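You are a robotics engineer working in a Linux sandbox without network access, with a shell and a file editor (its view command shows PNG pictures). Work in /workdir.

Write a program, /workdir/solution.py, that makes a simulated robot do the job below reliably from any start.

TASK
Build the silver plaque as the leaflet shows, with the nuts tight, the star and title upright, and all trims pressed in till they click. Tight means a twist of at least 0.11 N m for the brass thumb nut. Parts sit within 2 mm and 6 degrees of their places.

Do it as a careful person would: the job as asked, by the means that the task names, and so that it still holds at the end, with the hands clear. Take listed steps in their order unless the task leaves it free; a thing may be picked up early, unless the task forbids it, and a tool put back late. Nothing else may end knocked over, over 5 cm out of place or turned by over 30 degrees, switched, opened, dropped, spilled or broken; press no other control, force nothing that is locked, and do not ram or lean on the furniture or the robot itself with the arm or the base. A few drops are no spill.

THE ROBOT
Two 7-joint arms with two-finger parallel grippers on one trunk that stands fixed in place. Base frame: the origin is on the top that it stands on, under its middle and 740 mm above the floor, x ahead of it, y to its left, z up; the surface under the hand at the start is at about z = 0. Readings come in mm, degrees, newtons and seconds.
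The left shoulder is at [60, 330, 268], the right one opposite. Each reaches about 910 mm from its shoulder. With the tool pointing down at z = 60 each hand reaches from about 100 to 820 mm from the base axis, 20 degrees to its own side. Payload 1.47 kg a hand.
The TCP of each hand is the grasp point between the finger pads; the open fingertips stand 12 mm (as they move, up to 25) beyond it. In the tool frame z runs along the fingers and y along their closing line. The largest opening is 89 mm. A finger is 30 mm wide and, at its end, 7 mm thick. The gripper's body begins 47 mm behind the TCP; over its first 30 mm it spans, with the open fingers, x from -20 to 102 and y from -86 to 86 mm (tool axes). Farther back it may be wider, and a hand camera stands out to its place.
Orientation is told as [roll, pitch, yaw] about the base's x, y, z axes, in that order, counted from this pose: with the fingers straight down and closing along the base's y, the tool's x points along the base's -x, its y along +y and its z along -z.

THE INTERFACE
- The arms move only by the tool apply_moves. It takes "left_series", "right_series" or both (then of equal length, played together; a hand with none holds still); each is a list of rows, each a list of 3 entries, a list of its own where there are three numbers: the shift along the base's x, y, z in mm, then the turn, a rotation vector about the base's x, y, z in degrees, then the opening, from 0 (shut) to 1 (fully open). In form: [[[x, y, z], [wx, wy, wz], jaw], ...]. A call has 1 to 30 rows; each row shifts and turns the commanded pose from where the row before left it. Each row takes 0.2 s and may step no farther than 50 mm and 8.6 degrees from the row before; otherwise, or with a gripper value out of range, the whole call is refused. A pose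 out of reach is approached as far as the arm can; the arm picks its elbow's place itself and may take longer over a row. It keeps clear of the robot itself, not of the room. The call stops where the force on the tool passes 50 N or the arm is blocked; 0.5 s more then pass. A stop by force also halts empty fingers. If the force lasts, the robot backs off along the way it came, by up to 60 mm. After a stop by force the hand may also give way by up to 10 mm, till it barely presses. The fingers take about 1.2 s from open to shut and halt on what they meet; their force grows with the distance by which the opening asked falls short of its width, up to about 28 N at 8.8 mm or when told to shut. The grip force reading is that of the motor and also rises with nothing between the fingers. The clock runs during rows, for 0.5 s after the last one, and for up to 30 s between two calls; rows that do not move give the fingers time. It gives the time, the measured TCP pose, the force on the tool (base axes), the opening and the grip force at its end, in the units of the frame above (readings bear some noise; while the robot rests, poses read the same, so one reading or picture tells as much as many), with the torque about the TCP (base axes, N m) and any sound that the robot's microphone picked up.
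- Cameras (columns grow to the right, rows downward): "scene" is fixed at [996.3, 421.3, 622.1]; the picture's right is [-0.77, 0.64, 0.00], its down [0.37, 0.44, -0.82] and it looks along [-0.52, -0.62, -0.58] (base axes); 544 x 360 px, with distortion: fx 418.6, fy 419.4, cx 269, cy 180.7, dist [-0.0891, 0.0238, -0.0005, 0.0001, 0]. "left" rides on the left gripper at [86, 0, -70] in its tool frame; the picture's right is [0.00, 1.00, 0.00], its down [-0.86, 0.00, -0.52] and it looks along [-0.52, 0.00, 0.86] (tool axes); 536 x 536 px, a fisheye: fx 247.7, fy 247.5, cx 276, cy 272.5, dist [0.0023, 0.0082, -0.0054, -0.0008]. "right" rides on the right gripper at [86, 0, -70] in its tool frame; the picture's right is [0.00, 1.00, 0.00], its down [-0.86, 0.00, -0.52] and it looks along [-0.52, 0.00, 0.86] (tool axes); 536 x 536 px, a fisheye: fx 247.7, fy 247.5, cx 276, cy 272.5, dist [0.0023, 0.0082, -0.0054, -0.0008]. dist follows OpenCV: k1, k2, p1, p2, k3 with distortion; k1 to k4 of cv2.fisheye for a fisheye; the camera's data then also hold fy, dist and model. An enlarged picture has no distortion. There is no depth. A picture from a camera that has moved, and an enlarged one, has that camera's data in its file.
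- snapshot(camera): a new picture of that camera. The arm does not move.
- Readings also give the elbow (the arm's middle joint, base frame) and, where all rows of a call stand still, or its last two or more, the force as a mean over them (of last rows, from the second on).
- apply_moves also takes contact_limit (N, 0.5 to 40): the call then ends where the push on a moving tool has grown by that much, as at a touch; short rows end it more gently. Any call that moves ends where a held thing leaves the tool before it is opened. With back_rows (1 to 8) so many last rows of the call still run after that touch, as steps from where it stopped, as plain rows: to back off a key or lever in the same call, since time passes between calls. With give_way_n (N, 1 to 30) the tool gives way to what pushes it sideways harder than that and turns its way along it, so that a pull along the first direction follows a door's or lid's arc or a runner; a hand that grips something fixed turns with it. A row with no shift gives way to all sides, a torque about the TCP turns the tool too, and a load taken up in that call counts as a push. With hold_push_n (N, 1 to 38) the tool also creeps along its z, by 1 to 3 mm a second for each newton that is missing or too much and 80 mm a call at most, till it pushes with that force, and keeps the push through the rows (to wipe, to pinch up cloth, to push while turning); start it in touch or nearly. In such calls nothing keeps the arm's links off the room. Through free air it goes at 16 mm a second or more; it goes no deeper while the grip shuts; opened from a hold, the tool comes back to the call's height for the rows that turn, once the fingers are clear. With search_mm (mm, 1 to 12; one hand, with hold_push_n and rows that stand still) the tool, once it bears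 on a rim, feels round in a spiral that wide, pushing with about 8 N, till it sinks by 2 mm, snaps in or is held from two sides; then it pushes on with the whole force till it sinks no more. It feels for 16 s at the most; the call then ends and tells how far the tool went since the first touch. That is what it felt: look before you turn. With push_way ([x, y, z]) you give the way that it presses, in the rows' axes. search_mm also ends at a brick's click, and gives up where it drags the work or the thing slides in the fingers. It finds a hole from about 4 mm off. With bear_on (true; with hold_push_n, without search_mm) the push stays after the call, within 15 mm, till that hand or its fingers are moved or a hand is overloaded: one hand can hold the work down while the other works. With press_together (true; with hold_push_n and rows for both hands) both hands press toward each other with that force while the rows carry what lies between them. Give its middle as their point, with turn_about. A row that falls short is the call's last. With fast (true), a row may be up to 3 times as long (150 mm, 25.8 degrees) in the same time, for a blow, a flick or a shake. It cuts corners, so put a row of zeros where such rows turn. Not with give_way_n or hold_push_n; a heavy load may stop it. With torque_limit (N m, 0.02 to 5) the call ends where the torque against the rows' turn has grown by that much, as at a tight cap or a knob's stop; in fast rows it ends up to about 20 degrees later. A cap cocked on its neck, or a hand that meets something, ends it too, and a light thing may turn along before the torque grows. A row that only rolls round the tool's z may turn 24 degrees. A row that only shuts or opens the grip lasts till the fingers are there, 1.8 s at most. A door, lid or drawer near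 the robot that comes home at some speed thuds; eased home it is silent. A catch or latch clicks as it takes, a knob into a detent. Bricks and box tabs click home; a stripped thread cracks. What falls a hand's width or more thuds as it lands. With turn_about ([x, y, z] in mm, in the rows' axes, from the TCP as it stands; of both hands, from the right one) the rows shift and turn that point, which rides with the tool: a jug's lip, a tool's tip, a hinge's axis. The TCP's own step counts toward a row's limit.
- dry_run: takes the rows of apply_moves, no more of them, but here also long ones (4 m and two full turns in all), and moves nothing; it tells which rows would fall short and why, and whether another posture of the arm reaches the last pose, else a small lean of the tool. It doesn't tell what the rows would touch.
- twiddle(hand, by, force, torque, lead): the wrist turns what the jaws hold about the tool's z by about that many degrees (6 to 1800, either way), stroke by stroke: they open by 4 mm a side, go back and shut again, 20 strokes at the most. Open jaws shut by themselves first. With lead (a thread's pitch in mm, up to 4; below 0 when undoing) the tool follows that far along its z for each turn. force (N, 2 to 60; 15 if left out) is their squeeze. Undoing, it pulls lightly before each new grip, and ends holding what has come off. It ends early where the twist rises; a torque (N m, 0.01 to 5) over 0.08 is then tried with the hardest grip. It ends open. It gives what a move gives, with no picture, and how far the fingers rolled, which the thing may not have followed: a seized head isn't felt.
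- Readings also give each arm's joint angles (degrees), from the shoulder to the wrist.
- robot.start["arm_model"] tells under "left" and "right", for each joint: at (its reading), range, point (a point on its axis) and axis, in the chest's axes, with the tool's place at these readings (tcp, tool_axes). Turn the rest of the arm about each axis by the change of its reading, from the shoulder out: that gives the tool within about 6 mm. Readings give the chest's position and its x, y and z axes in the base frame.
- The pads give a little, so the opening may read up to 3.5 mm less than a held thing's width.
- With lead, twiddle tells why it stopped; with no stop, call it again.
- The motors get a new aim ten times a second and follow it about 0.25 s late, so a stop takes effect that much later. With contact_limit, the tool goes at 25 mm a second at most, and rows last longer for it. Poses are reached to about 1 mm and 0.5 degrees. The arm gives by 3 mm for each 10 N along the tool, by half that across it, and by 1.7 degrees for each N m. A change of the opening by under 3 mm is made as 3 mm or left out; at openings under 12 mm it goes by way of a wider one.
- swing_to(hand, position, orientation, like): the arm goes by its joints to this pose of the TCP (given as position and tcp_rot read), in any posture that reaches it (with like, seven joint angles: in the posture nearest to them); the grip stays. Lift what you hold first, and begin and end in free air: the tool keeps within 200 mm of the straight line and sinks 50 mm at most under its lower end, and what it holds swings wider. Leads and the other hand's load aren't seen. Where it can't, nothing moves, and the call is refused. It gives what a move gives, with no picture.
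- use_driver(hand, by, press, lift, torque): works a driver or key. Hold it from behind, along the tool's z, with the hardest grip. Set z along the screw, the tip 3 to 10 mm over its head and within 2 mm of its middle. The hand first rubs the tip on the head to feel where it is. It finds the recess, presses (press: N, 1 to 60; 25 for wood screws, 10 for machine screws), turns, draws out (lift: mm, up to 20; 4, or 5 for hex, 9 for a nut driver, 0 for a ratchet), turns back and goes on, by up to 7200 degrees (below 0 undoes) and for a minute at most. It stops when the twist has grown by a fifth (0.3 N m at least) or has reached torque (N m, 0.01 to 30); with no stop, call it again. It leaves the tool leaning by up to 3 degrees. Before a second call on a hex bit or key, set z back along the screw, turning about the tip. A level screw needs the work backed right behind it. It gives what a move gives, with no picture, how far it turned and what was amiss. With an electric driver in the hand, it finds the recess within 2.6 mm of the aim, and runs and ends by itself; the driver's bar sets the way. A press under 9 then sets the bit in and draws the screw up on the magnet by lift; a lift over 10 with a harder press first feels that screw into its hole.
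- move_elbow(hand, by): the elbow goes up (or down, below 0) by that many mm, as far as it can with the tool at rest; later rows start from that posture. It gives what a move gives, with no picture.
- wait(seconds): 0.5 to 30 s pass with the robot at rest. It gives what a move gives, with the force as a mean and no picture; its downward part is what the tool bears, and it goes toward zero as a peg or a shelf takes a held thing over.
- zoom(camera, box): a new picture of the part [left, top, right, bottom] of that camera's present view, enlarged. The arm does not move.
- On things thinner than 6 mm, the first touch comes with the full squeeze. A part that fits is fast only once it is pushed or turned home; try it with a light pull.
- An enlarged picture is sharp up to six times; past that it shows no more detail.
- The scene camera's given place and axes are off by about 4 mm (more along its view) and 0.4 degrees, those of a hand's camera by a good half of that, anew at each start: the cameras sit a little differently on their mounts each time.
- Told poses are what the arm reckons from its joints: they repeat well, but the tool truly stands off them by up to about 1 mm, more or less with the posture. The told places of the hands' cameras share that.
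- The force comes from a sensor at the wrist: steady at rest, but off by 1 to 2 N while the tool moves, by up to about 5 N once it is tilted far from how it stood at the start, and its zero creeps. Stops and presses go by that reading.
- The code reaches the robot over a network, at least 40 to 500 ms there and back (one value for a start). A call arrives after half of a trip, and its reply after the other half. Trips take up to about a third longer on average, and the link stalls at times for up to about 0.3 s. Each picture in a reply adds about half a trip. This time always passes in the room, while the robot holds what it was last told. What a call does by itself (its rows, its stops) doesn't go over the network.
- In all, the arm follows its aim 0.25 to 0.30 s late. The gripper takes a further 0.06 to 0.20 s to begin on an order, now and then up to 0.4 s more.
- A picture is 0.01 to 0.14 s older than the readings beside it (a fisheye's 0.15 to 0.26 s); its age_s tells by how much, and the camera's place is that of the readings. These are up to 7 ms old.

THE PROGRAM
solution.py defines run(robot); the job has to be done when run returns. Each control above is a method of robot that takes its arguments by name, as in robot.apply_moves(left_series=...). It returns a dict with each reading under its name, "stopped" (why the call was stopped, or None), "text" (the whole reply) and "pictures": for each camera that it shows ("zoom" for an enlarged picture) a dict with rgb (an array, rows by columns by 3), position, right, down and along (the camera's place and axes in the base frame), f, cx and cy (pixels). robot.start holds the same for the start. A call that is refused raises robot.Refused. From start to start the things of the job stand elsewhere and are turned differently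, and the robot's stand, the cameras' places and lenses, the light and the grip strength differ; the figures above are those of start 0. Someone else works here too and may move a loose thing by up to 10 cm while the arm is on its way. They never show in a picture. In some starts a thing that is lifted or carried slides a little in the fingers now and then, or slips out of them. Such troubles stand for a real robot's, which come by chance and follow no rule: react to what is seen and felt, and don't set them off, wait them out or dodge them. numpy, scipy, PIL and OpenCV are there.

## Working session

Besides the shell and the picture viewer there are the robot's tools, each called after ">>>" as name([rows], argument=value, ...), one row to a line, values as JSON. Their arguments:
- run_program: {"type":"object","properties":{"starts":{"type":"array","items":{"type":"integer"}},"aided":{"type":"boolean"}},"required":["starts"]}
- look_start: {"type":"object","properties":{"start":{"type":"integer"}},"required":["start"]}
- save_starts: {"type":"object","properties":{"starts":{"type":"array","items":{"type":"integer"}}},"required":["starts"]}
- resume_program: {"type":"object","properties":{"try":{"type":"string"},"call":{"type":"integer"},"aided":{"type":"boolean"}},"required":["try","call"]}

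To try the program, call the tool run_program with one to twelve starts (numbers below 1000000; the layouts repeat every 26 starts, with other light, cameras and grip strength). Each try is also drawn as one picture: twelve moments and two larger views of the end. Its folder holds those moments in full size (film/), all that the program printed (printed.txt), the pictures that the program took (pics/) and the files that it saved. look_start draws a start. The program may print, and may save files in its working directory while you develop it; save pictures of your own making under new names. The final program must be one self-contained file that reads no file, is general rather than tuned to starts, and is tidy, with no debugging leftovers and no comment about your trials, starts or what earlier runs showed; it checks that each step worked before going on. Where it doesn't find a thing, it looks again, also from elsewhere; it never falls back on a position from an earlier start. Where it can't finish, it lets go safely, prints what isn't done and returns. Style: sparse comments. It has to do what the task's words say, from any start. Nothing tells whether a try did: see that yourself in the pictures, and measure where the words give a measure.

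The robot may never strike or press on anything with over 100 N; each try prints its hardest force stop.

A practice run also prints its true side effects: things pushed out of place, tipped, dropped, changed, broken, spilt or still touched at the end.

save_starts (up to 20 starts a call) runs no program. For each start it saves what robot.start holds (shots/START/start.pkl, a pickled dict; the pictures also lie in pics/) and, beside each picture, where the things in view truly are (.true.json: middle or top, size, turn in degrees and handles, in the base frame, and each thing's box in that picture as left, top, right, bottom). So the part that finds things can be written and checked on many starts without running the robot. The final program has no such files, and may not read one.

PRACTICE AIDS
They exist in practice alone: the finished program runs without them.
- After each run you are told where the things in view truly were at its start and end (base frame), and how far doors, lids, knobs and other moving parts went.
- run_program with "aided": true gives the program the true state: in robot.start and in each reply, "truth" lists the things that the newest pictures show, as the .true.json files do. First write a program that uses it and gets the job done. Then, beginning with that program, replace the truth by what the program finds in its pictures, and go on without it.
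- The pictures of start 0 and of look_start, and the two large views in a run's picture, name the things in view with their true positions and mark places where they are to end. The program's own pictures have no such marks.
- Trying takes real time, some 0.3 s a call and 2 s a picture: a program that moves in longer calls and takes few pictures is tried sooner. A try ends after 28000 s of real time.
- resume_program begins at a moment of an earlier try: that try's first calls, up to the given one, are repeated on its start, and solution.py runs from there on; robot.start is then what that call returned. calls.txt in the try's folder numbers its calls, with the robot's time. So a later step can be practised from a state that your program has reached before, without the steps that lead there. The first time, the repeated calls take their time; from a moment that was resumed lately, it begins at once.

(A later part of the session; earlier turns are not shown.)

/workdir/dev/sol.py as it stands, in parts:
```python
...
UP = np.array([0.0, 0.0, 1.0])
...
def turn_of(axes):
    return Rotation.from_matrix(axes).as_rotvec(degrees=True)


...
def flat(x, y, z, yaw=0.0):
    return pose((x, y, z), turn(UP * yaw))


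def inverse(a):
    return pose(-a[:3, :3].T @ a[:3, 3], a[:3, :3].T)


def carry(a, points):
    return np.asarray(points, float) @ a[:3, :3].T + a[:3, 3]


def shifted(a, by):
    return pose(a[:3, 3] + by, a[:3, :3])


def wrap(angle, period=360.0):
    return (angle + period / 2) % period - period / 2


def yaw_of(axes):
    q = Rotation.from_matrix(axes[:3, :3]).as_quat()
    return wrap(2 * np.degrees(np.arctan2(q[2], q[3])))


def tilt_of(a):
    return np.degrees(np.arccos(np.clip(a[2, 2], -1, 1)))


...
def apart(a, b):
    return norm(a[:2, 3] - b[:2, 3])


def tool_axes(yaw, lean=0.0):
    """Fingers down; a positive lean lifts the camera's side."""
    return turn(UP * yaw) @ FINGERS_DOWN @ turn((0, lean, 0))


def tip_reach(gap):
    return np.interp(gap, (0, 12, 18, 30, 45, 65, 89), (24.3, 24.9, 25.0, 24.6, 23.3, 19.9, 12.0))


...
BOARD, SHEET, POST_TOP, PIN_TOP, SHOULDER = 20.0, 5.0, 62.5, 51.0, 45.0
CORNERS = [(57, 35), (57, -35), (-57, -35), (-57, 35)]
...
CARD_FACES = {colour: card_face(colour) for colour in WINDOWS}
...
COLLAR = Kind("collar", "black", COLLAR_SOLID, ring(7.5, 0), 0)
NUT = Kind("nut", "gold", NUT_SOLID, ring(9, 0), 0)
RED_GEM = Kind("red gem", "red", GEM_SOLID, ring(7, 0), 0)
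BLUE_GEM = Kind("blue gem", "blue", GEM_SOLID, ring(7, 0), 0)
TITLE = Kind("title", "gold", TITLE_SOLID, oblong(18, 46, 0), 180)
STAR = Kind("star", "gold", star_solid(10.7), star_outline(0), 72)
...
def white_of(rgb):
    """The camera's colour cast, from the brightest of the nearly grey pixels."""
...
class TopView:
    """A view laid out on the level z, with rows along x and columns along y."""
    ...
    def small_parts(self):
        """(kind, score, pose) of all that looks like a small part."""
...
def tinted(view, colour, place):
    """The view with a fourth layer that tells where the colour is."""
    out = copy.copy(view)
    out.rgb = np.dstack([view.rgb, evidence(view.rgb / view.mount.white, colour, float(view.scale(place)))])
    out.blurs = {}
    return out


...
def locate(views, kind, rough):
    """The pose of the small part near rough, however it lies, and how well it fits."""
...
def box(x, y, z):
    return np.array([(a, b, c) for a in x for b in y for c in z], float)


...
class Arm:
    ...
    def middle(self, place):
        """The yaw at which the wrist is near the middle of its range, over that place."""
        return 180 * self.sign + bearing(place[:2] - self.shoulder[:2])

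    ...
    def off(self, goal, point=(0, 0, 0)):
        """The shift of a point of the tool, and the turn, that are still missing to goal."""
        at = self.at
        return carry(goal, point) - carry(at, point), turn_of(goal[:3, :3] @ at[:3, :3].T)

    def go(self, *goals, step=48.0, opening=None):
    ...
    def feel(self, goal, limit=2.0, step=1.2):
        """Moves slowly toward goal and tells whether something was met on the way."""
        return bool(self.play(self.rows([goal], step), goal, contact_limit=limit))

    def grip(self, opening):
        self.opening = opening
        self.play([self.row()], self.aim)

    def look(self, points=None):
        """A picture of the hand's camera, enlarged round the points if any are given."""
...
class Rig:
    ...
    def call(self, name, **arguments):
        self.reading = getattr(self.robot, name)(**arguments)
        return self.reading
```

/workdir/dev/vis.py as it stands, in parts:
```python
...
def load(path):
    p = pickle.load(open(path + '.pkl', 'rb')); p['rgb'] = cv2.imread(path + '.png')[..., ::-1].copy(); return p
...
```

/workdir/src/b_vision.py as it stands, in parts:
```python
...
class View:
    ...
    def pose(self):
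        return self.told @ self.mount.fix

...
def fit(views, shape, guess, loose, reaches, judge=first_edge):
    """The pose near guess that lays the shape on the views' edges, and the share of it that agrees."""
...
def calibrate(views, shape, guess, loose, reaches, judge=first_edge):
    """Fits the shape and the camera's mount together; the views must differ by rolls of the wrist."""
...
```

```bash
cd /workdir; cat dev/log.py dev/dbg.py dev/e6.py dev/e8.py; cat build.sh
```

```text
# ---- dev only ----
import pickle as _pickle, time as _time
np.set_printoptions(precision=2, suppress=True, linewidth=170)
def p6(a): return np.r_[a[:3,3], turn_of(a[:3,:3])]
def truth(r, name): return [t for t in r['truth'] if name in t['name']]
_N=[0]
def keep(view, name):
    _N[0]+=1; n=f'{_N[0]:03d}_{name}'
    cv2.imwrite(n+'.png', view.rgb[..., ::-1].astype(np.uint8))
    _pickle.dump(dict(lens=view.lens, told=view.told, fix=view.mount.fix, hidden=None if view.hidden is None else cv2.imencode('.png',view.hidden)[1], tool=view.tool), open(n+'.view','wb')); return view
def state(arm, tag=''):
    l=arm.rig.reading; h=arm.side
    print(tag, h[0], l['time_s'], l[h+'_position'], l[h+'_tcp_rot'], 'F', l[h+'_ft_force'], 'T', l[h+'_ft_torque'], 'gap', l[h+'_finger_gap'], l[h+'_finger_force'], 'stop', l['stopped'], [t for t in l['text'].split('\n') if t and not t.startswith(('left','right','chest','time_s'))], flush=True)
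def eye(P,yaw,z): return pose((P[0],P[1],z)-tool_axes(yaw)@[86,0,0],tool_axes(yaw))
def around(shape,at,m=8):
    lo,hi=shape.points.min(0)-[m,m,0],shape.points.max(0)+[m,m,0]
    return carry(at,box(*[np.linspace(a,b,3) for a,b in zip(lo,hi)]))
import sys; sys.path.insert(0,'/workdir'); sys.path.insert(0,'/workdir/dev')
from sol import *
import pickle, glob, json
from vis import load, loadj
from mont import mont
np.set_printoptions(precision=2, suppress=True, linewidth=160)
def V(path, mount): return View(load(path), mount)
def overlay(view, items, k=1, crop=None):
    im = cv2.resize(view.rgb[..., 2::-1].astype(np.uint8), None, fx=k, fy=k, interpolation=cv2.INTER_CUBIC)
    allp=[]
    for (shape, at), col in zip(items, [(0,255,255),(255,0,255),(0,0,255),(255,255,0)]*9):
        p, t = shape.contour(carry(inverse(at), view.place)); u = (view.project(carry(at, p)) + .5) * k - .5; allp.append(u)
        for q in u:
            if abs(q).max()<1e4: cv2.circle(im, tuple(int(round(v*8)) for v in q), 5, col, -1, cv2.LINE_AA, 3)
    if crop:
        u=np.concatenate(allp); c=(u.min(0)+u.max(0))/2; r=(u.max(0)-u.min(0)).max()/2*crop
        im=cv2.getRectSubPix(im,(int(2*r),int(2*r)),tuple(map(float,c)))
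    return im
def p6(a): return np.r_[a[:3,3], turn_of(a[:3,:3])]
def show(ims, cols=3, size=500): mont('/workdir/v/a.png', ims, cols, size)
def rect(hx,hy,c=0,cx=0,cy=0,z=0):
    p=[(hx,hy-c),(hx-c,hy),(-hx+c,hy),(-hx,hy-c),(-hx,-hy+c),(-hx+c,-hy),(hx-c,-hy),(hx,-hy+c)] if c else [(hx,hy),(-hx,hy),(-hx,-hy),(hx,-hy)]
    return np.array([(x+cx,y+cy,z) for x,y in p],float)
def rectify(view, at, x0,x1,y0,y1,z=0,res=0.1,grid=5):
    X,Y=np.meshgrid(np.arange(x0,x1,res),np.arange(y1,y0,-res))
    im=cv2.remap(view.rgb,*view.project(carry(at,np.stack([X,Y,X*0+z],-1))).astype(np.float32).transpose(2,0,1),cv2.INTER_CUBIC)
    im=np.clip(im,0,255).astype(np.uint8)[...,::-1].copy()
    if grid:
        for x in np.arange(np.ceil(x0/grid)*grid,x1,grid):
            for y in np.arange(np.ceil(y0/grid)*grid,y1,grid):
                cv2.circle(im,(int(round((x-x0)/res)),int(round((y1-y)/res))),2 if (x%(2*grid)==0 and y%(2*grid)==0) else 1,(0,255,255) if x or y else (0,0,255),-1)
    return im
def LV(path, mount=None):
    d=pickle.load(open(path.replace('.png','').replace('.view','')+'.view','rb')); v=View.__new__(View)
    v.rgb=cv2.imread(path.replace('.png','').replace('.view','')+'.png')[...,::-1].astype(np.float32); v.lens=d['lens']; v.told=d['told']; v.tool=d['tool']
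    v.hidden=None if d['hidden'] is None else cv2.imdecode(d['hidden'],0)
    if mount is None: mount=Mount(); mount.fix=d['fix']
    v.mount=mount; v.blurs={}; return v
def rundir(i): return f'/workdir/runs/005_start{i}' if i<2 else f'/workdir/runs/006_start{i}' if i<14 else f'/workdir/runs/007_start{i}'

import sol
KINDS={k.name:k for k in (COLLAR,NUT,RED_GEM,BLUE_GEM,TITLE,STAR)}
def captures(run):
    found,white=pickle.load(open(run+'/found.pkl','rb'))
    for n,(k,s,a) in enumerate(found):
        vs=[LV(f) for f in sorted(glob.glob(f'{run}/*_p{n:02d}_*.view'))]
        for v in vs: v.mount.white=white
        yield n,KINDS[k],a,vs
def run(robot):
    rig=Rig(robot); T=robot.start; R=rig.right; L=rig.left; t0=_time.time()
    pb=truth(T,'plaque')[0]; print(pb)
    L.go(pose((450,400,250),tool_axes(90)))
    def eye(P,yaw,z): return pose((P[0],P[1],z)-tool_axes(yaw)@[86,0,0],tool_axes(yaw))
    def around(shape,at,m=8):
        lo,hi=shape.points.min(0)-[m,m,0],shape.points.max(0)+[m,m,0]
        return carry(at,box(*[np.linspace(a,b,3) for a,b in zip(lo,hi)]))
    c=truth(T,'brown')[0]['centre']; at=flat(c[0],c[1],14,180); f=CARD_FACES['brown']; vs=[]
    for g in [pose((c[0],c[1],150),tool_axes(-60)),eye(c,-90,130),pose((c[0],c[1],150),tool_axes(-240)),eye(c,-270,130),eye(c,-180,130)]:
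        R.go(g); vs.append(keep(R.look(around(f,at)),'cal'))
    at,q=calibrate(vs,f,at,(9,9,.3,.1,.1,3),(6,4,2,1,1)); print('cal',p6(at),q,p6(R.mount.fix))
    P=flat(*pb['centre'][:2],0,180)
    level=BOARD
    for name in ['brown','mirror','black','blue','red','silver']:
        c=truth(T,name if name=='mirror' else name+' window')[0]['centre']; f=MIRROR_FACE if name=='mirror' else CARD_FACES[name]
        at=flat(c[0],c[1],14,180); R.go(eye(c,-90,130))
        v=keep(R.look(around(f,at)),name); at,q=fit([v],f,at,(9,9,.3,.1,.1,3),(6,4,2,1,1)); print(name,p6(at),q)
        if name=='mirror': width,mid=52,0; H=4
        else: inner=WINDOW_X-WINDOWS[name]/2; width=inner+67; mid=(inner-67)/2; H=5
        G=at@pose((mid,0,0.8+tip_reach(width)),tool_axes(90)); G[:3,:3]=tool_axes(R.yaw(G))
        R.go(shifted(G,UP*40),shifted(G,UP*8),opening=width+8); R.go(G,step=4,exact=True); state(R,'at')
        R.grip(width-(4 if name!='blue' else 8)); state(R,'grip'); held=inverse(R.at)@at
        R.go(shifted(G,UP*10),step=4); R.go(pose((*G[:2,3],130),G[:3,:3])); state(R,'lift')
        R.go(eye(P[:3,3],-90,130))
        v=keep(R.look(around(BOARD_SOLID,P)),'board'); P,q=fit([v],BOARD_SOLID,P,(9,9,0,0,0,5),(8,4,2,1,1),board_edge); print('board',p6(P),yaw_of(P),q)
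        v=keep(R.look(around(f,R.at@held)),'held'); a,q=fit([v],f,v.tool@held,(2,2,2,2,2,2),(3,2,1,1)); new=inverse(v.tool)@a; print('held',p6(inverse(held)@new),q); held=new
        z=BOARD if name=='mirror' else level; top=PIN_TOP if name=='mirror' else POST_TOP
        S=P@flat(WINDOW_X if name=='mirror' else 0,0,z)@inverse(held)
        R.go(shifted(S,UP*(130-S[2,3])),shifted(S,UP*(top+10-z))); R.go(shifted(S,UP*(top+2-z)),step=4,exact=True); state(R,'hover')
        keep(R.look(),'hover')
        met=R.feel(shifted(S,UP*(top-(12 if name=='mirror' else 5)-z))); state(R,'in')
        if not met: met=R.feel(shifted(S,UP*2.5),4,4); state(R,'down')
        if not met: met=R.feel(shifted(S,-UP*2),2,1); state(R,'seat'); print('   z off',R.at[2,3]-S[2,3])
        keep(R.look(),'seat')
        R.grip(width+6); state(R,'open'); R.go(shifted(R.at,UP*10),step=4); R.go(pose((*S[:2,3],130),S[:3,:3]))
        R.go(eye(P[:3,3],-90,130)); v=keep(R.look(around(BOARD_SOLID,P)),'after')
        a,q=fit([v],f,P@flat(WINDOW_X if name=='mirror' else 0,0,z),(3,3,3,1,1,3),(3,2,1,1)); print('placed',p6(inverse(P)@a),q,'real',_time.time()-t0)
        if name!='mirror': level+=5
def run(robot):
    rig=Rig(robot); T=robot.start; R=rig.right; L=rig.left
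    pb=truth(T,'plaque')[0]; P=flat(*pb['centre'][:2],0,pb['yaw']+90)
    L.mount.white=white_of(View(T['pictures']['left'],L.mount).rgb)
    R.go(pose((400,-520,300),tool_axes(-90)))
    c=truth(T,'blue window')[0]['centre']; at=flat(c[0],c[1],14,180); f=CARD_FACES['blue']; vs=[]
    L.opening=30
    for g in [pose((c[0],c[1],150),tool_axes(y)) for y in (80,170,260)]+[eye(c,270,130)]:
        L.go(g); vs.append(keep(L.look(around(f,at)),'cal'))
    at,q=calibrate(vs,f,at,(9,9,.3,.1,.1,3),(6,4,2,1,1)); print('cal',p6(at),q,p6(L.mount.fix))
    found=[]
    for x,y in [(400,150),(560,150),(560,330),(400,330)]:
        c=np.array([x,P[1,3]+y,10]); L.go(pose((x,c[1],230),tool_axes(180)))
        v=keep(L.look(c+box((-100,0,100),(-110,0,110),(0,))),'tile')
        for k,s,a in TopView(v,(max(c[0]-120,305),c[1]-130),c+(120,130,0),10).small_parts():
            l=carry(inverse(P),a[:3,3])
            if abs(l[0])>85 or abs(l[1])>63: found.append((k,s,a))
    out=[]
    for k,s,a in sorted(found,key=lambda f:-f[1]):
        if all(apart(a,b)>12 for _,_,b in out): out.append((k,s,a))
    yaws=[90,180,270]
    for n,(k,s,a) in enumerate(out):
        print(k.name,round(s,2),p6(a)); r=22 if not k.period else 36
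        for yaw in yaws:
            L.go(pose((*a[:2,3],100),tool_axes(yaw))); v=L.look(a[:3,3]+box((-r,r),(-r,r),(0,))); keep(v,f'p{n:02d}_'+k.name.replace(' ',''))
        yaws.reverse()
    _pickle.dump(([(k.name,s,a) for k,s,a in out],L.mount.white),open('found.pkl','wb'))
#!/bin/bash
# usage: build.sh [dev entry files...]
cd /workdir; cat src/*.py "$@" > solution.py; cat src/*.py > dev/sol.py; python3 -m py_compile solution.py && wc -l solution.py
```

```bash
cd /workdir; ls runs; ls runs/011_start15 | head -80; tail -3 runs/011_start15/calls.txt; cat shots/15/*left*.true.json 2>/dev/null | head -50; ls shots/15 shots/15/pics
```

```text
003_start7
004_start5
005_start0
005_start1
006_start10
006_start11
006_start12
006_start13
006_start2
006_start3
006_start4
006_start5
006_start6
006_start7
006_start8
006_start9
007_start14
007_start15
007_start16
007_start17
007_start18
007_start19
007_start20
007_start21
007_start22
007_start23
007_start24
007_start25
008_start14
009_start14
010_start15
011_start15
012_start15
013_start12
013_start17
013_start2
013_start23
013_start5
013_start9
001_cal.png
001_cal.view
002_cal.png
002_cal.view
003_cal.png
003_cal.view
004_cal.png
004_cal.view
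005_cal.png
005_cal.view
006_brown.png
006_brown.view
007_board.png
007_board.view
008_held.png
008_held.view
009_hover.png
009_hover.view
010_seat.png
010_seat.view
011_after.png
011_after.view
012_mirror.png
012_mirror.view
013_board.png
013_board.view
014_held.png
014_held.view
015_hover.png
015_hover.view
016_seat.png
016_seat.view
017_after.png
017_after.view
018_black.png
018_black.view
019_board.png
019_board.view
020_held.png
020_held.view
021_hover.png
021_hover.view
022_seat.png
022_seat.view
023_after.png
023_after.view
024_blue.png
024_blue.view
025_board.png
025_board.view
026_held.png
026_held.view
027_hover.png
027_hover.view
028_seat.png
028_seat.view
029_after.png
029_after.view
030_red.png
030_red.view
031_board.png
031_board.view
032_held.png
032_held.view
033_hover.png
033_hover.view
034_seat.png
034_seat.view
035_after.png
035_after.view
036_silver.png
036_silver.view
037_board.png
037_board.view
038_held.png
038_held.view
039_hover.png
039_hover.view
040_seat.png
040_seat.view
196 279.9 s apply_moves
197 281.3 s apply_moves
198 281.7 s zoom
shots/15:
pics
start.pkl

shots/15/pics:
000_left.json
000_left.png
000_left.true.json
000_right.json
000_right.png
000_right.true.json
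000_scene.json
000_scene.png
000_scene.true.json
```

View /workdir/shots/15/pics/000_left.png

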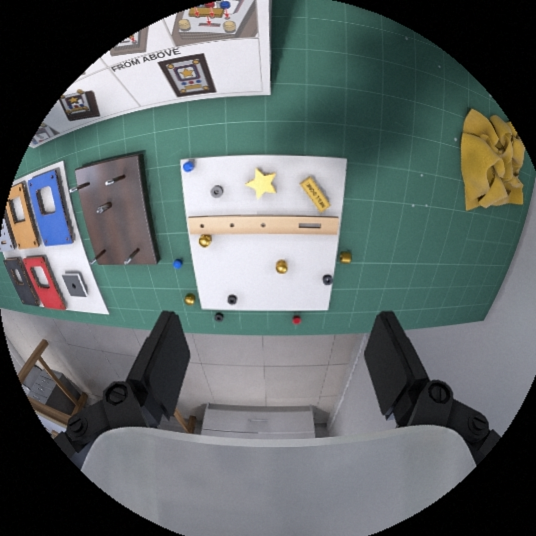

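View /workdir/runs/011_start15/041_after.png

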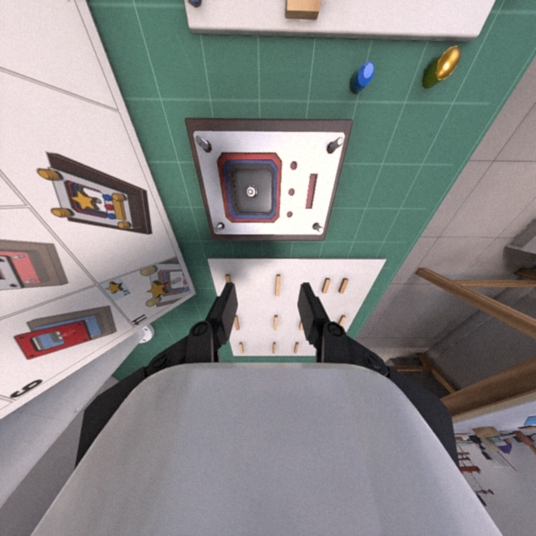

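```bash
cd /workdir; python3 -c "
import json
for t in json.load(open('shots/15/pics/000_left.true.json')): print(t)
"; head -c 1500 runs/011_start15/printed.txt; ls runs/011_start15 | tail
```

```text
time_s
things
{'name': 'plaque back', 'centre': [418.0, -35.0, 31.0], 'size': [126.0, 170.0, 63.0], 'yaw': 90.0, 'tilt': 0, 'foot_top_z': [0.0, 63.0]}
cal [ 390.69 -304.39   13.88   -0.03   -0.06 -179.94] 0.9039870947545368 [-0.4   2.09 -0.1   0.1   0.19 -0.13]
brown [ 390.76 -304.41   13.83    0.02    0.02 -179.95] 0.9816195575991085
at r 34.9 [428.7, -304.8, 35.8] [0.0, 0.0, -89.9] F [-0.2, -0.1, 0.1] T [0.0, -0.04, 0.0] gap 66.8 0.0 stop None []
grip r 36.6 [429.2, -304.6, 35.9] [0.0, -0.1, -90.4] F [0.1, -0.3, 2.3] T [0.0, -0.05, -0.02] gap 59.2 18.2 stop None []
lift r 39.7 [428.8, -304.3, 130.0] [-0.2, 0.1, -89.8] F [-0.4, -0.3, 0.0] T [0.04, -0.06, 0.0] gap 59.2 18.3 stop None []
board [417.46 -35.1    0.     0.     0.   179.8 ] 179.79605905191636 0.796516983288127
held [-0.77  0.44  0.18  0.06 -0.1  -0.28] 0.904954332236558
hover r 52.6 [455.5, -34.9, 86.8] [-0.1, 0.0, -90.4] F [-0.2, -0.4, -0.1] T [0.06, -0.04, -0.01] gap 59.2 18.3 stop None []
in r 55.4 [455.0, -34.4, 79.0] [0.3, -0.3, -90.4] F [-0.3, -0.1, 0.0] T [0.01, -0.04, 0.0] gap 59.2 18.5 stop None []
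down r 57.1 [454.9, -34.4, 71.8] [0.2, -0.3, -90.4] F [-0.4, -0.4, -0.2] T [0.03, -0.05, 0.0] gap 59.2 18.1 stop stopped in row 4 (right hand): the force on the tool changed by as much as was asked; the commanded pose now lies on the row's line, as far along as the tool got ["stopped in row 4 (right hand): the force on the tool changed by as much as was asked; the commanded pose now lies on the row's line, as far along as th040_seat.png
040_seat.view
041_after.png
041_after.view
calls.txt
film
film.png
pics
printed.txt
solution.py
```

```bash
cd /workdir; cat > dev/log.py <<'EOF'


# ---- dev only ----
import pickle as _pickle, time as _time
np.set_printoptions(precision=2, suppress=True, linewidth=170)
def p6(a): return np.r_[a[:3,3], turn_of(a[:3,:3])]
def truth(r, name): return [t for t in r['truth'] if name in t['name']]
_N=[0]
def keep(view, name):
    _N[0]+=1; n=f'{_N[0]:03d}_{name}'
    cv2.imwrite(n+'.png', view.rgb[..., 2::-1].astype(np.uint8))
    _pickle.dump(dict(lens=view.lens, told=view.told, fix=view.mount.fix, white=view.mount.white, hidden=None if view.hidden is None else cv2.imencode('.png',view.hidden)[1], tool=view.tool), open(n+'.view','wb')); return view
def log(*a): print(*a, file=open('log.txt','a'), flush=True)
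def state(arm, tag=''):
    l=arm.rig.reading; h=arm.side
    log(tag, h[0], l['time_s'], l[h+'_position'], l[h+'_tcp_rot'], 'F', l[h+'_ft_force'], 'T', l[h+'_ft_torque'], 'gap', l[h+'_finger_gap'], l[h+'_finger_force'], [t[:150 if 'as much as was asked' not in t else 60] for t in l['text'].split('\n') if t and not t.startswith(('left_','right_','chest','time_s'))], {k:v for k,v in l.items() if not k.startswith(('left_','right_','chest','time_s','text','pictures','stopped','truth'))})
def eye(P,yaw,z): return pose((P[0],P[1],z)-tool_axes(yaw)@[86,0,0],tool_axes(yaw))
def around(shape,at,m=8):
    lo,hi=shape.points.min(0)-[m,m,0],shape.points.max(0)+[m,m,0]
    return carry(at,box(*[np.linspace(a,b,3) for a,b in zip(lo,hi)]))
class Resumed:
    def __init__(s,robot):
        s.r=robot; pics={c:robot.snapshot(camera=c)['pictures'][c] for c in ('left','right')}
        s.start=dict(robot.wait(seconds=0.5)); s.start['pictures']=pics
    def __getattr__(s,n): return getattr(s.r,n)
EOF
cat > dev/e9.py <<'EOF'
def run(robot):
    rig=Rig(Resumed(robot)); R=rig.right; L=rig.left
    P=flat(417.5,-35.1,0,180); f=CARD_FACES['silver']; at=P@flat(0,0,41); c=P[:3,3]
    R.go(shifted(R.at,UP*60),pose((400,-520,300),tool_axes(-90)))
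    L.mount.white=white_of(L.look().rgb); L.opening=40; vs=[]
    for g in [eye(c,90,160),pose((c[0],c[1],180),tool_axes(90)),pose((c[0],c[1],180),tool_axes(180)),pose((c[0],c[1],180),tool_axes(260)),eye(c,260,160)]:
        L.go(g); vs.append(keep(L.look(around(f,at)),'cal'))
    at,q=calibrate(vs,f,at,(9,9,1,.1,.1,3),(6,4,2,1,1)); log('cal',p6(at),q,p6(L.mount.fix)); P=flat(*at[:2,3],0,yaw_of(at)); top=at[2,3]+5
    found=[]
    for x,y in [(400,150),(560,150),(560,330),(400,330)]:
        c=np.array([x,P[1,3]+y,10]); L.go(pose((x,c[1],230),tool_axes(180)))
        v=keep(L.look(c+box((-100,0,100),(-110,0,110),(0,))),'tile')
        for k,s,a in TopView(v,(max(c[0]-120,305),c[1]-130),c+(120,130,0),10).small_parts():
            l=carry(inverse(P),a[:3,3])
            if abs(l[0])>85 or abs(l[1])>63: found.append((k,s,a))
    out=[]
    for k,s,a in sorted(found,key=lambda f:-f[1]):
        if all(apart(a,b)>12 for _,_,b in out): out.append((k,s,a))
    parts=[]; yaws=[90,180,270]
    for n,(k,s,a) in enumerate(out):
        r=22 if not k.period else 36; vs=[]
        for yaw in yaws:
            L.go(pose((*a[:2,3],100),tool_axes(yaw))); vs.append(keep(L.look(a[:3,3]+box((-r,r),(-r,r),(0,))),f'p{n:02d}_'+k.name.replace(' ','')))
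        yaws.reverse(); b,q=locate(vs,k,a[:3,3]); log(k.name,round(s,2),p6(b),round(tilt_of(b)),round(q,2)); parts.append((k.name,b))
    _pickle.dump((parts,P,top,L.mount.fix,L.mount.white),open('state.pkl','wb'))
    L.go(pose((450,150,200),tool_axes(180)))
EOF
./build.sh dev/log.py dev/e9.py
```

```text
750 solution.py
```

>>> resume_program(try="011_start15", call=198)

```text
start 15: the program ran to its end; ended at 423 s after 102 calls; force stops 0; side effects: none; picture: runs/014_start15/film.png
truly, at the start (base frame, mm): plaque back middle [418.0, -35.0, 31.0], turned 90.0 degrees; brown window card middle [391.0, -305.0, 17.0], turned 90.0 degrees; black window card middle [549.0, -419.0, 17.0], turned 90.0 degrees; blue window card middle [391.0, -191.0, 17.0], turned 90.0 degrees; red window card middle [549.0, -305.0, 17.0], turned 90.0 degrees; silver window card middle [391.0, -419.0, 17.0], turned 90.0 degrees; mirror tile middle [549.0, -191.0, 16.0], turned 90.0 degrees; black collar middle [574.0, 140.0, 10.0], turned 147.0 degrees; black collar middle [397.0, 133.0, 10.0], turned -9.0 degrees; black collar middle [536.0, 292.0, 10.0], turned 109.0 degrees; black collar middle [619.0, 110.0, 4.0], turned -25.0 degrees; brass thumb nut middle [578.0, 64.0, 8.0], turned 113.0 degrees; brass thumb nut middle [467.0, 110.0, 14.0], turned 64.0 degrees; brass thumb nut middle [511.0, 220.0, 14.0], turned 90.0 degrees; brass thumb nut middle [497.0, 317.0, 9.0], turned 175.0 degrees; blue gem stud middle [507.0, 58.0, 8.0], turned -38.0 degrees
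truly, at the end (base frame, mm): plaque back middle [419.0, -35.0, 31.0], turned 90.0 degrees; brown window card middle [419.0, -35.0, 23.0], turned 90.0 degrees; black window card middle [419.0, -35.0, 28.0], turned 90.0 degrees; blue window card middle [418.0, -35.0, 33.0], turned 90.0 degrees; red window card middle [418.0, -36.0, 38.0], turned 90.0 degrees; silver window card middle [419.0, -35.0, 43.0], turned 90.0 degrees; mirror tile middle [400.0, -35.0, 22.0], turned 90.0 degrees; black collar middle [574.0, 140.0, 10.0], turned 147.0 degrees; black collar middle [397.0, 133.0, 10.0], turned -9.0 degrees; black collar middle [536.0, 292.0, 10.0], turned 109.0 degrees; black collar middle [619.0, 110.0, 4.0], turned -25.0 degrees; brass thumb nut middle [578.0, 64.0, 8.0], turned 113.0 degrees; brass thumb nut middle [467.0, 110.0, 14.0], turned 64.0 degrees; brass thumb nut middle [511.0, 220.0, 14.0], turned 90.0 degrees; brass thumb nut middle [497.0, 317.0, 9.0], turned 175.0 degrees; blue gem stud middle [507.0, 58.0, 8.0], turned -38.0 degrees
```

```bash
cd /workdir; cat runs/014_start15/log.txt; tail -2 runs/014_start15/calls.txt; head -3 runs/014_start15/calls.txt
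```

```text
cal [419.5  -34.72  41.23   0.14  -0.01 179.94] 0.9303208686187535 [-1.11  1.35  2.08 -0.08  0.15  0.1 ]
collar 1.0 [397.75 133.63   6.2    0.     0.     0.  ] 0 0.79
star 1.0 [388.14 193.41   5.88   0.     0.    55.45] 0 0.88
blue gem 0.99 [507.62  58.22   4.71   0.     0.     0.  ] 0 0.77
blue gem 0.99 [360.7   98.68  10.39   0.     0.     0.  ] 0 0.7
collar 0.98 [574.57 140.16   5.96   0.     0.     0.  ] 0 0.77
nut 0.97 [578.47  64.63   0.31   0.     0.     0.  ] 0 0.73
nut 0.97 [496.48 309.21   8.29 -88.59  -9.52 -17.31] 89 0.8
red gem 0.95 [619.28 248.42   4.52   0.     0.     0.  ] 0 0.76
nut 0.94 [511.34 219.99   6.06   0.     0.     0.  ] 0 0.77
title 0.93 [400.98 261.62  10.97   0.     0.   127.68] 0 0.78
nut 0.92 [467.18 110.14   5.63   0.     0.     0.  ] 0 0.78
collar 0.8 [619.2  110.99   0.13   0.     0.     0.  ] 0 0.77
collar 0.75 [535.71 292.17   5.83   0.     0.     0.  ] 0 0.77
299 418.4 s zoom
300 422.3 s apply_moves
1 3.2 s apply_moves
2 6.0 s apply_moves
3 6.3 s zoom
```

```bash
cd /workdir; python3 - <<'EOF'
import pickle,numpy as np
parts,P,top,fix,white=pickle.load(open('runs/014_start15/state.pkl','rb'))
s="\nST=dict(parts=%r,P=%r,top=%r,fix=%r,white=%r)\n"%([(n,np.round(a,5).tolist()) for n,a in parts],P.round(5).tolist(),float(top),fix.round(6).tolist(),white.tolist())
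s+='''
KINDS={k.name:k for k in (COLLAR,NUT,RED_GEM,BLUE_GEM,TITLE,STAR)}
def resumed(robot):
    rig=Rig(Resumed(robot)); L=rig.left; L.mount.fix=np.array(ST['fix']); L.mount.white=np.array(ST['white'],np.float32)
    return rig,L,np.array(ST['P']),ST['top'],[(KINDS[n],np.array(a)) for n,a in ST['parts']]
def near_yaw(arm,yaw,place,period=180):
    m=arm.middle(place); return m+wrap(yaw-m,period)
def silver(L,P,top,yaw):
    f=CARD_FACES['silver']; at=P@flat(0,0,top-5); L.go(eye(P[:3,3],yaw,160))
    a,q=fit([keep(L.look(around(f,at)),'silver')],f,at,(3,3,.1,.02,.02,2),(3,2,1,1)); log('silver',p6(a),q); return flat(*a[:2,3],0,yaw_of(a))
def inhand(L,k,held):
    c=carry(L.at@held,k.middle); v=keep(L.look(c+box((-28,28),(-28,28),(0,))),'held')
    a,q=fit([tinted(v,k.colour,c)],k.solid,v.tool@held,(1.5,1.5,.5,1,1,1),(3,2,1,1),tinted_edge); new=inverse(v.tool)@a; log('held',p6(held),p6(new),q); return new
'''
open('dev/st15.py','w').write(s)
EOF
cat > dev/e10.py <<'EOF'
def run(robot):
    rig,L,P,top,parts=resumed(robot)
    for (k,a),corner in zip([p for p in parts if p[0] is COLLAR],CORNERS):
        w=15.8; G=pose(a[:3,3]+UP*(2+tip_reach(w)),tool_axes(180))
        L.go(pose((*G[:2,3],120),G[:3,:3]),shifted(G,UP*12),opening=w+10); L.go(G,step=4); state(L,'at')
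        L.grip(w-4); state(L,'grip'); held=inverse(L.at)@a; held[1,3]=0
        L.go(shifted(G,UP*10),step=5); L.go(pose((*G[:2,3],130),G[:3,:3])); state(L,'lift')
        S=P@flat(*corner,top); S=pose(S[:3,3],(G@held)[:3,:3])
        L.go(shifted(S@inverse(held),UP*50)); new=inhand(L,k,held)
        S=S@inverse(held); dz=POST_TOP-top
        L.go(shifted(S,UP*(dz+10))); L.go(shifted(S,UP*(dz+2)),step=4); state(L,'hover'); log('  off',*L.off(L.aim,held[:3,3]))
        keep(L.look(carry(L.at,held[:3,3])+box((-28,28),(-28,28),(0,))),'hover')
        met=L.feel(shifted(S,UP*(dz-5))); state(L,'in')
        if not met: met=L.feel(shifted(S,UP*0.5),3,2); state(L,'down')
        log('  z off',L.at[2,3]-S[2,3])
        L.grip(w+6); L.go(shifted(L.at,UP*25),step=6); keep(L.look(carry(P,(*corner,top))+box((-28,28),(-28,28),(0,))),'after')
        L.go(pose((*S[:2,3],130),S[:3,:3]))
    P=silver(L,P,top,180)
    for n,((k,a),corner) in enumerate(zip([p for p in parts if p[0] is NUT and tilt_of(p[1])<5],CORNERS)):
        w=17.8; G=pose(a[:3,3]+UP*(3+tip_reach(w)),tool_axes(180))
        L.go(pose((*G[:2,3],120),G[:3,:3]),shifted(G,UP*18),opening=w+10); L.go(G,step=4); state(L,'at')
        L.grip(w-4); state(L,'grip'); held=inverse(L.at)@a; held[1,3]=0
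        L.go(shifted(G,UP*10),step=5); L.go(pose((*G[:2,3],130),G[:3,:3])); state(L,'lift')
        S=P@flat(*corner,POST_TOP); S=pose(S[:3,3],(G@held)[:3,:3])
        L.go(shifted(S@inverse(held),UP*40)); new=inhand(L,k,held)
        S=S@inverse(held)
        L.go(shifted(S,UP*10)); L.go(shifted(S,UP*2),step=4); state(L,'hover'); log('  off',*L.off(L.aim,held[:3,3]))
        keep(L.look(carry(L.at,held[:3,3])+box((-28,28),(-28,28),(0,))),'hover')
        met=L.feel(shifted(S,-UP*8),3,1); state(L,'in'); log('  z off',L.at[2,3]-S[2,3])
        for i in range(3):
            r=rig.call('twiddle',hand='left',by=1800,force=15,torque=0.13,lead=1.0); state(L,'twiddle'); log(r['text']); L.aim=L.at; L.opening=L.gap
            keep(L.look(carry(P,(*corner,top+12))+box((-28,28),(-28,28),(0,))),'tw')
            if 'torque' in r['text'].split('left_position')[0] : break
        L.go(shifted(L.at,UP*25),step=6); L.go(pose((*S[:2,3],140),tool_axes(180)))
        P=silver(L,P,top,180)
        break
EOF
./build.sh dev/log.py dev/st15.py dev/e10.py
```

```text
775 solution.py
```

>>> resume_program(try="014_start15", call=300, aided=true)

```text
start 15: the program ran to its end; ended at 705 s after 90 calls; force stops 0; side effects: none; picture: runs/015_start15/film.png
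truly, at the start (base frame, mm): plaque back middle [418.0, -35.0, 31.0], turned 90.0 degrees; brown window card middle [391.0, -305.0, 17.0], turned 90.0 degrees; black window card middle [549.0, -419.0, 17.0], turned 90.0 degrees; blue window card middle [391.0, -191.0, 17.0], turned 90.0 degrees; red window card middle [549.0, -305.0, 17.0], turned 90.0 degrees; silver window card middle [391.0, -419.0, 17.0], turned 90.0 degrees; mirror tile middle [549.0, -191.0, 16.0], turned 90.0 degrees; black collar middle [574.0, 140.0, 10.0], turned 147.0 degrees; black collar middle [397.0, 133.0, 10.0], turned -9.0 degrees; black collar middle [536.0, 292.0, 10.0], turned 109.0 degrees; black collar middle [619.0, 110.0, 4.0], turned -25.0 degrees; brass thumb nut middle [578.0, 64.0, 8.0], turned 113.0 degrees; brass thumb nut middle [467.0, 110.0, 14.0], turned 64.0 degrees; brass thumb nut middle [511.0, 220.0, 14.0], turned 90.0 degrees; brass thumb nut middle [497.0, 317.0, 9.0], turned 175.0 degrees; blue gem stud middle [507.0, 58.0, 8.0], turned -38.0 degrees
truly, at the end (base frame, mm): plaque back middle [428.0, -33.0, 31.0], turned 87.0 degrees; brown window card middle [429.0, -32.0, 23.0], turned 87.0 degrees; black window card middle [429.0, -33.0, 28.0], turned 87.0 degrees; blue window card middle [428.0, -33.0, 33.0], turned 87.0 degrees; red window card middle [428.0, -33.0, 38.0], turned 87.0 degrees; silver window card middle [429.0, -33.0, 43.0], turned 87.0 degrees; mirror tile middle [410.0, -32.0, 22.0], turned 87.0 degrees; black collar middle [373.0, 5.0, 50.0], turned 148.0 degrees; black collar middle [370.0, -65.0, 50.0], turned -13.0 degrees; black collar middle [483.0, -70.0, 50.0], turned 113.0 degrees; black collar middle [487.0,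 -1.0, 50.0], turned -27.0 degrees; brass thumb nut middle [370.0, -65.0, 62.0], turned 105.0 degrees; brass thumb nut middle [467.0, 109.0, 14.0], turned 64.0 degrees; brass thumb nut middle [511.0, 219.0, 14.0], turned 89.0 degrees; brass thumb nut middle [497.0, 317.0, 9.0], turned 175.0 degrees; blue gem stud middle [507.0, 58.0, 8.0], turned -38.0 degrees
```

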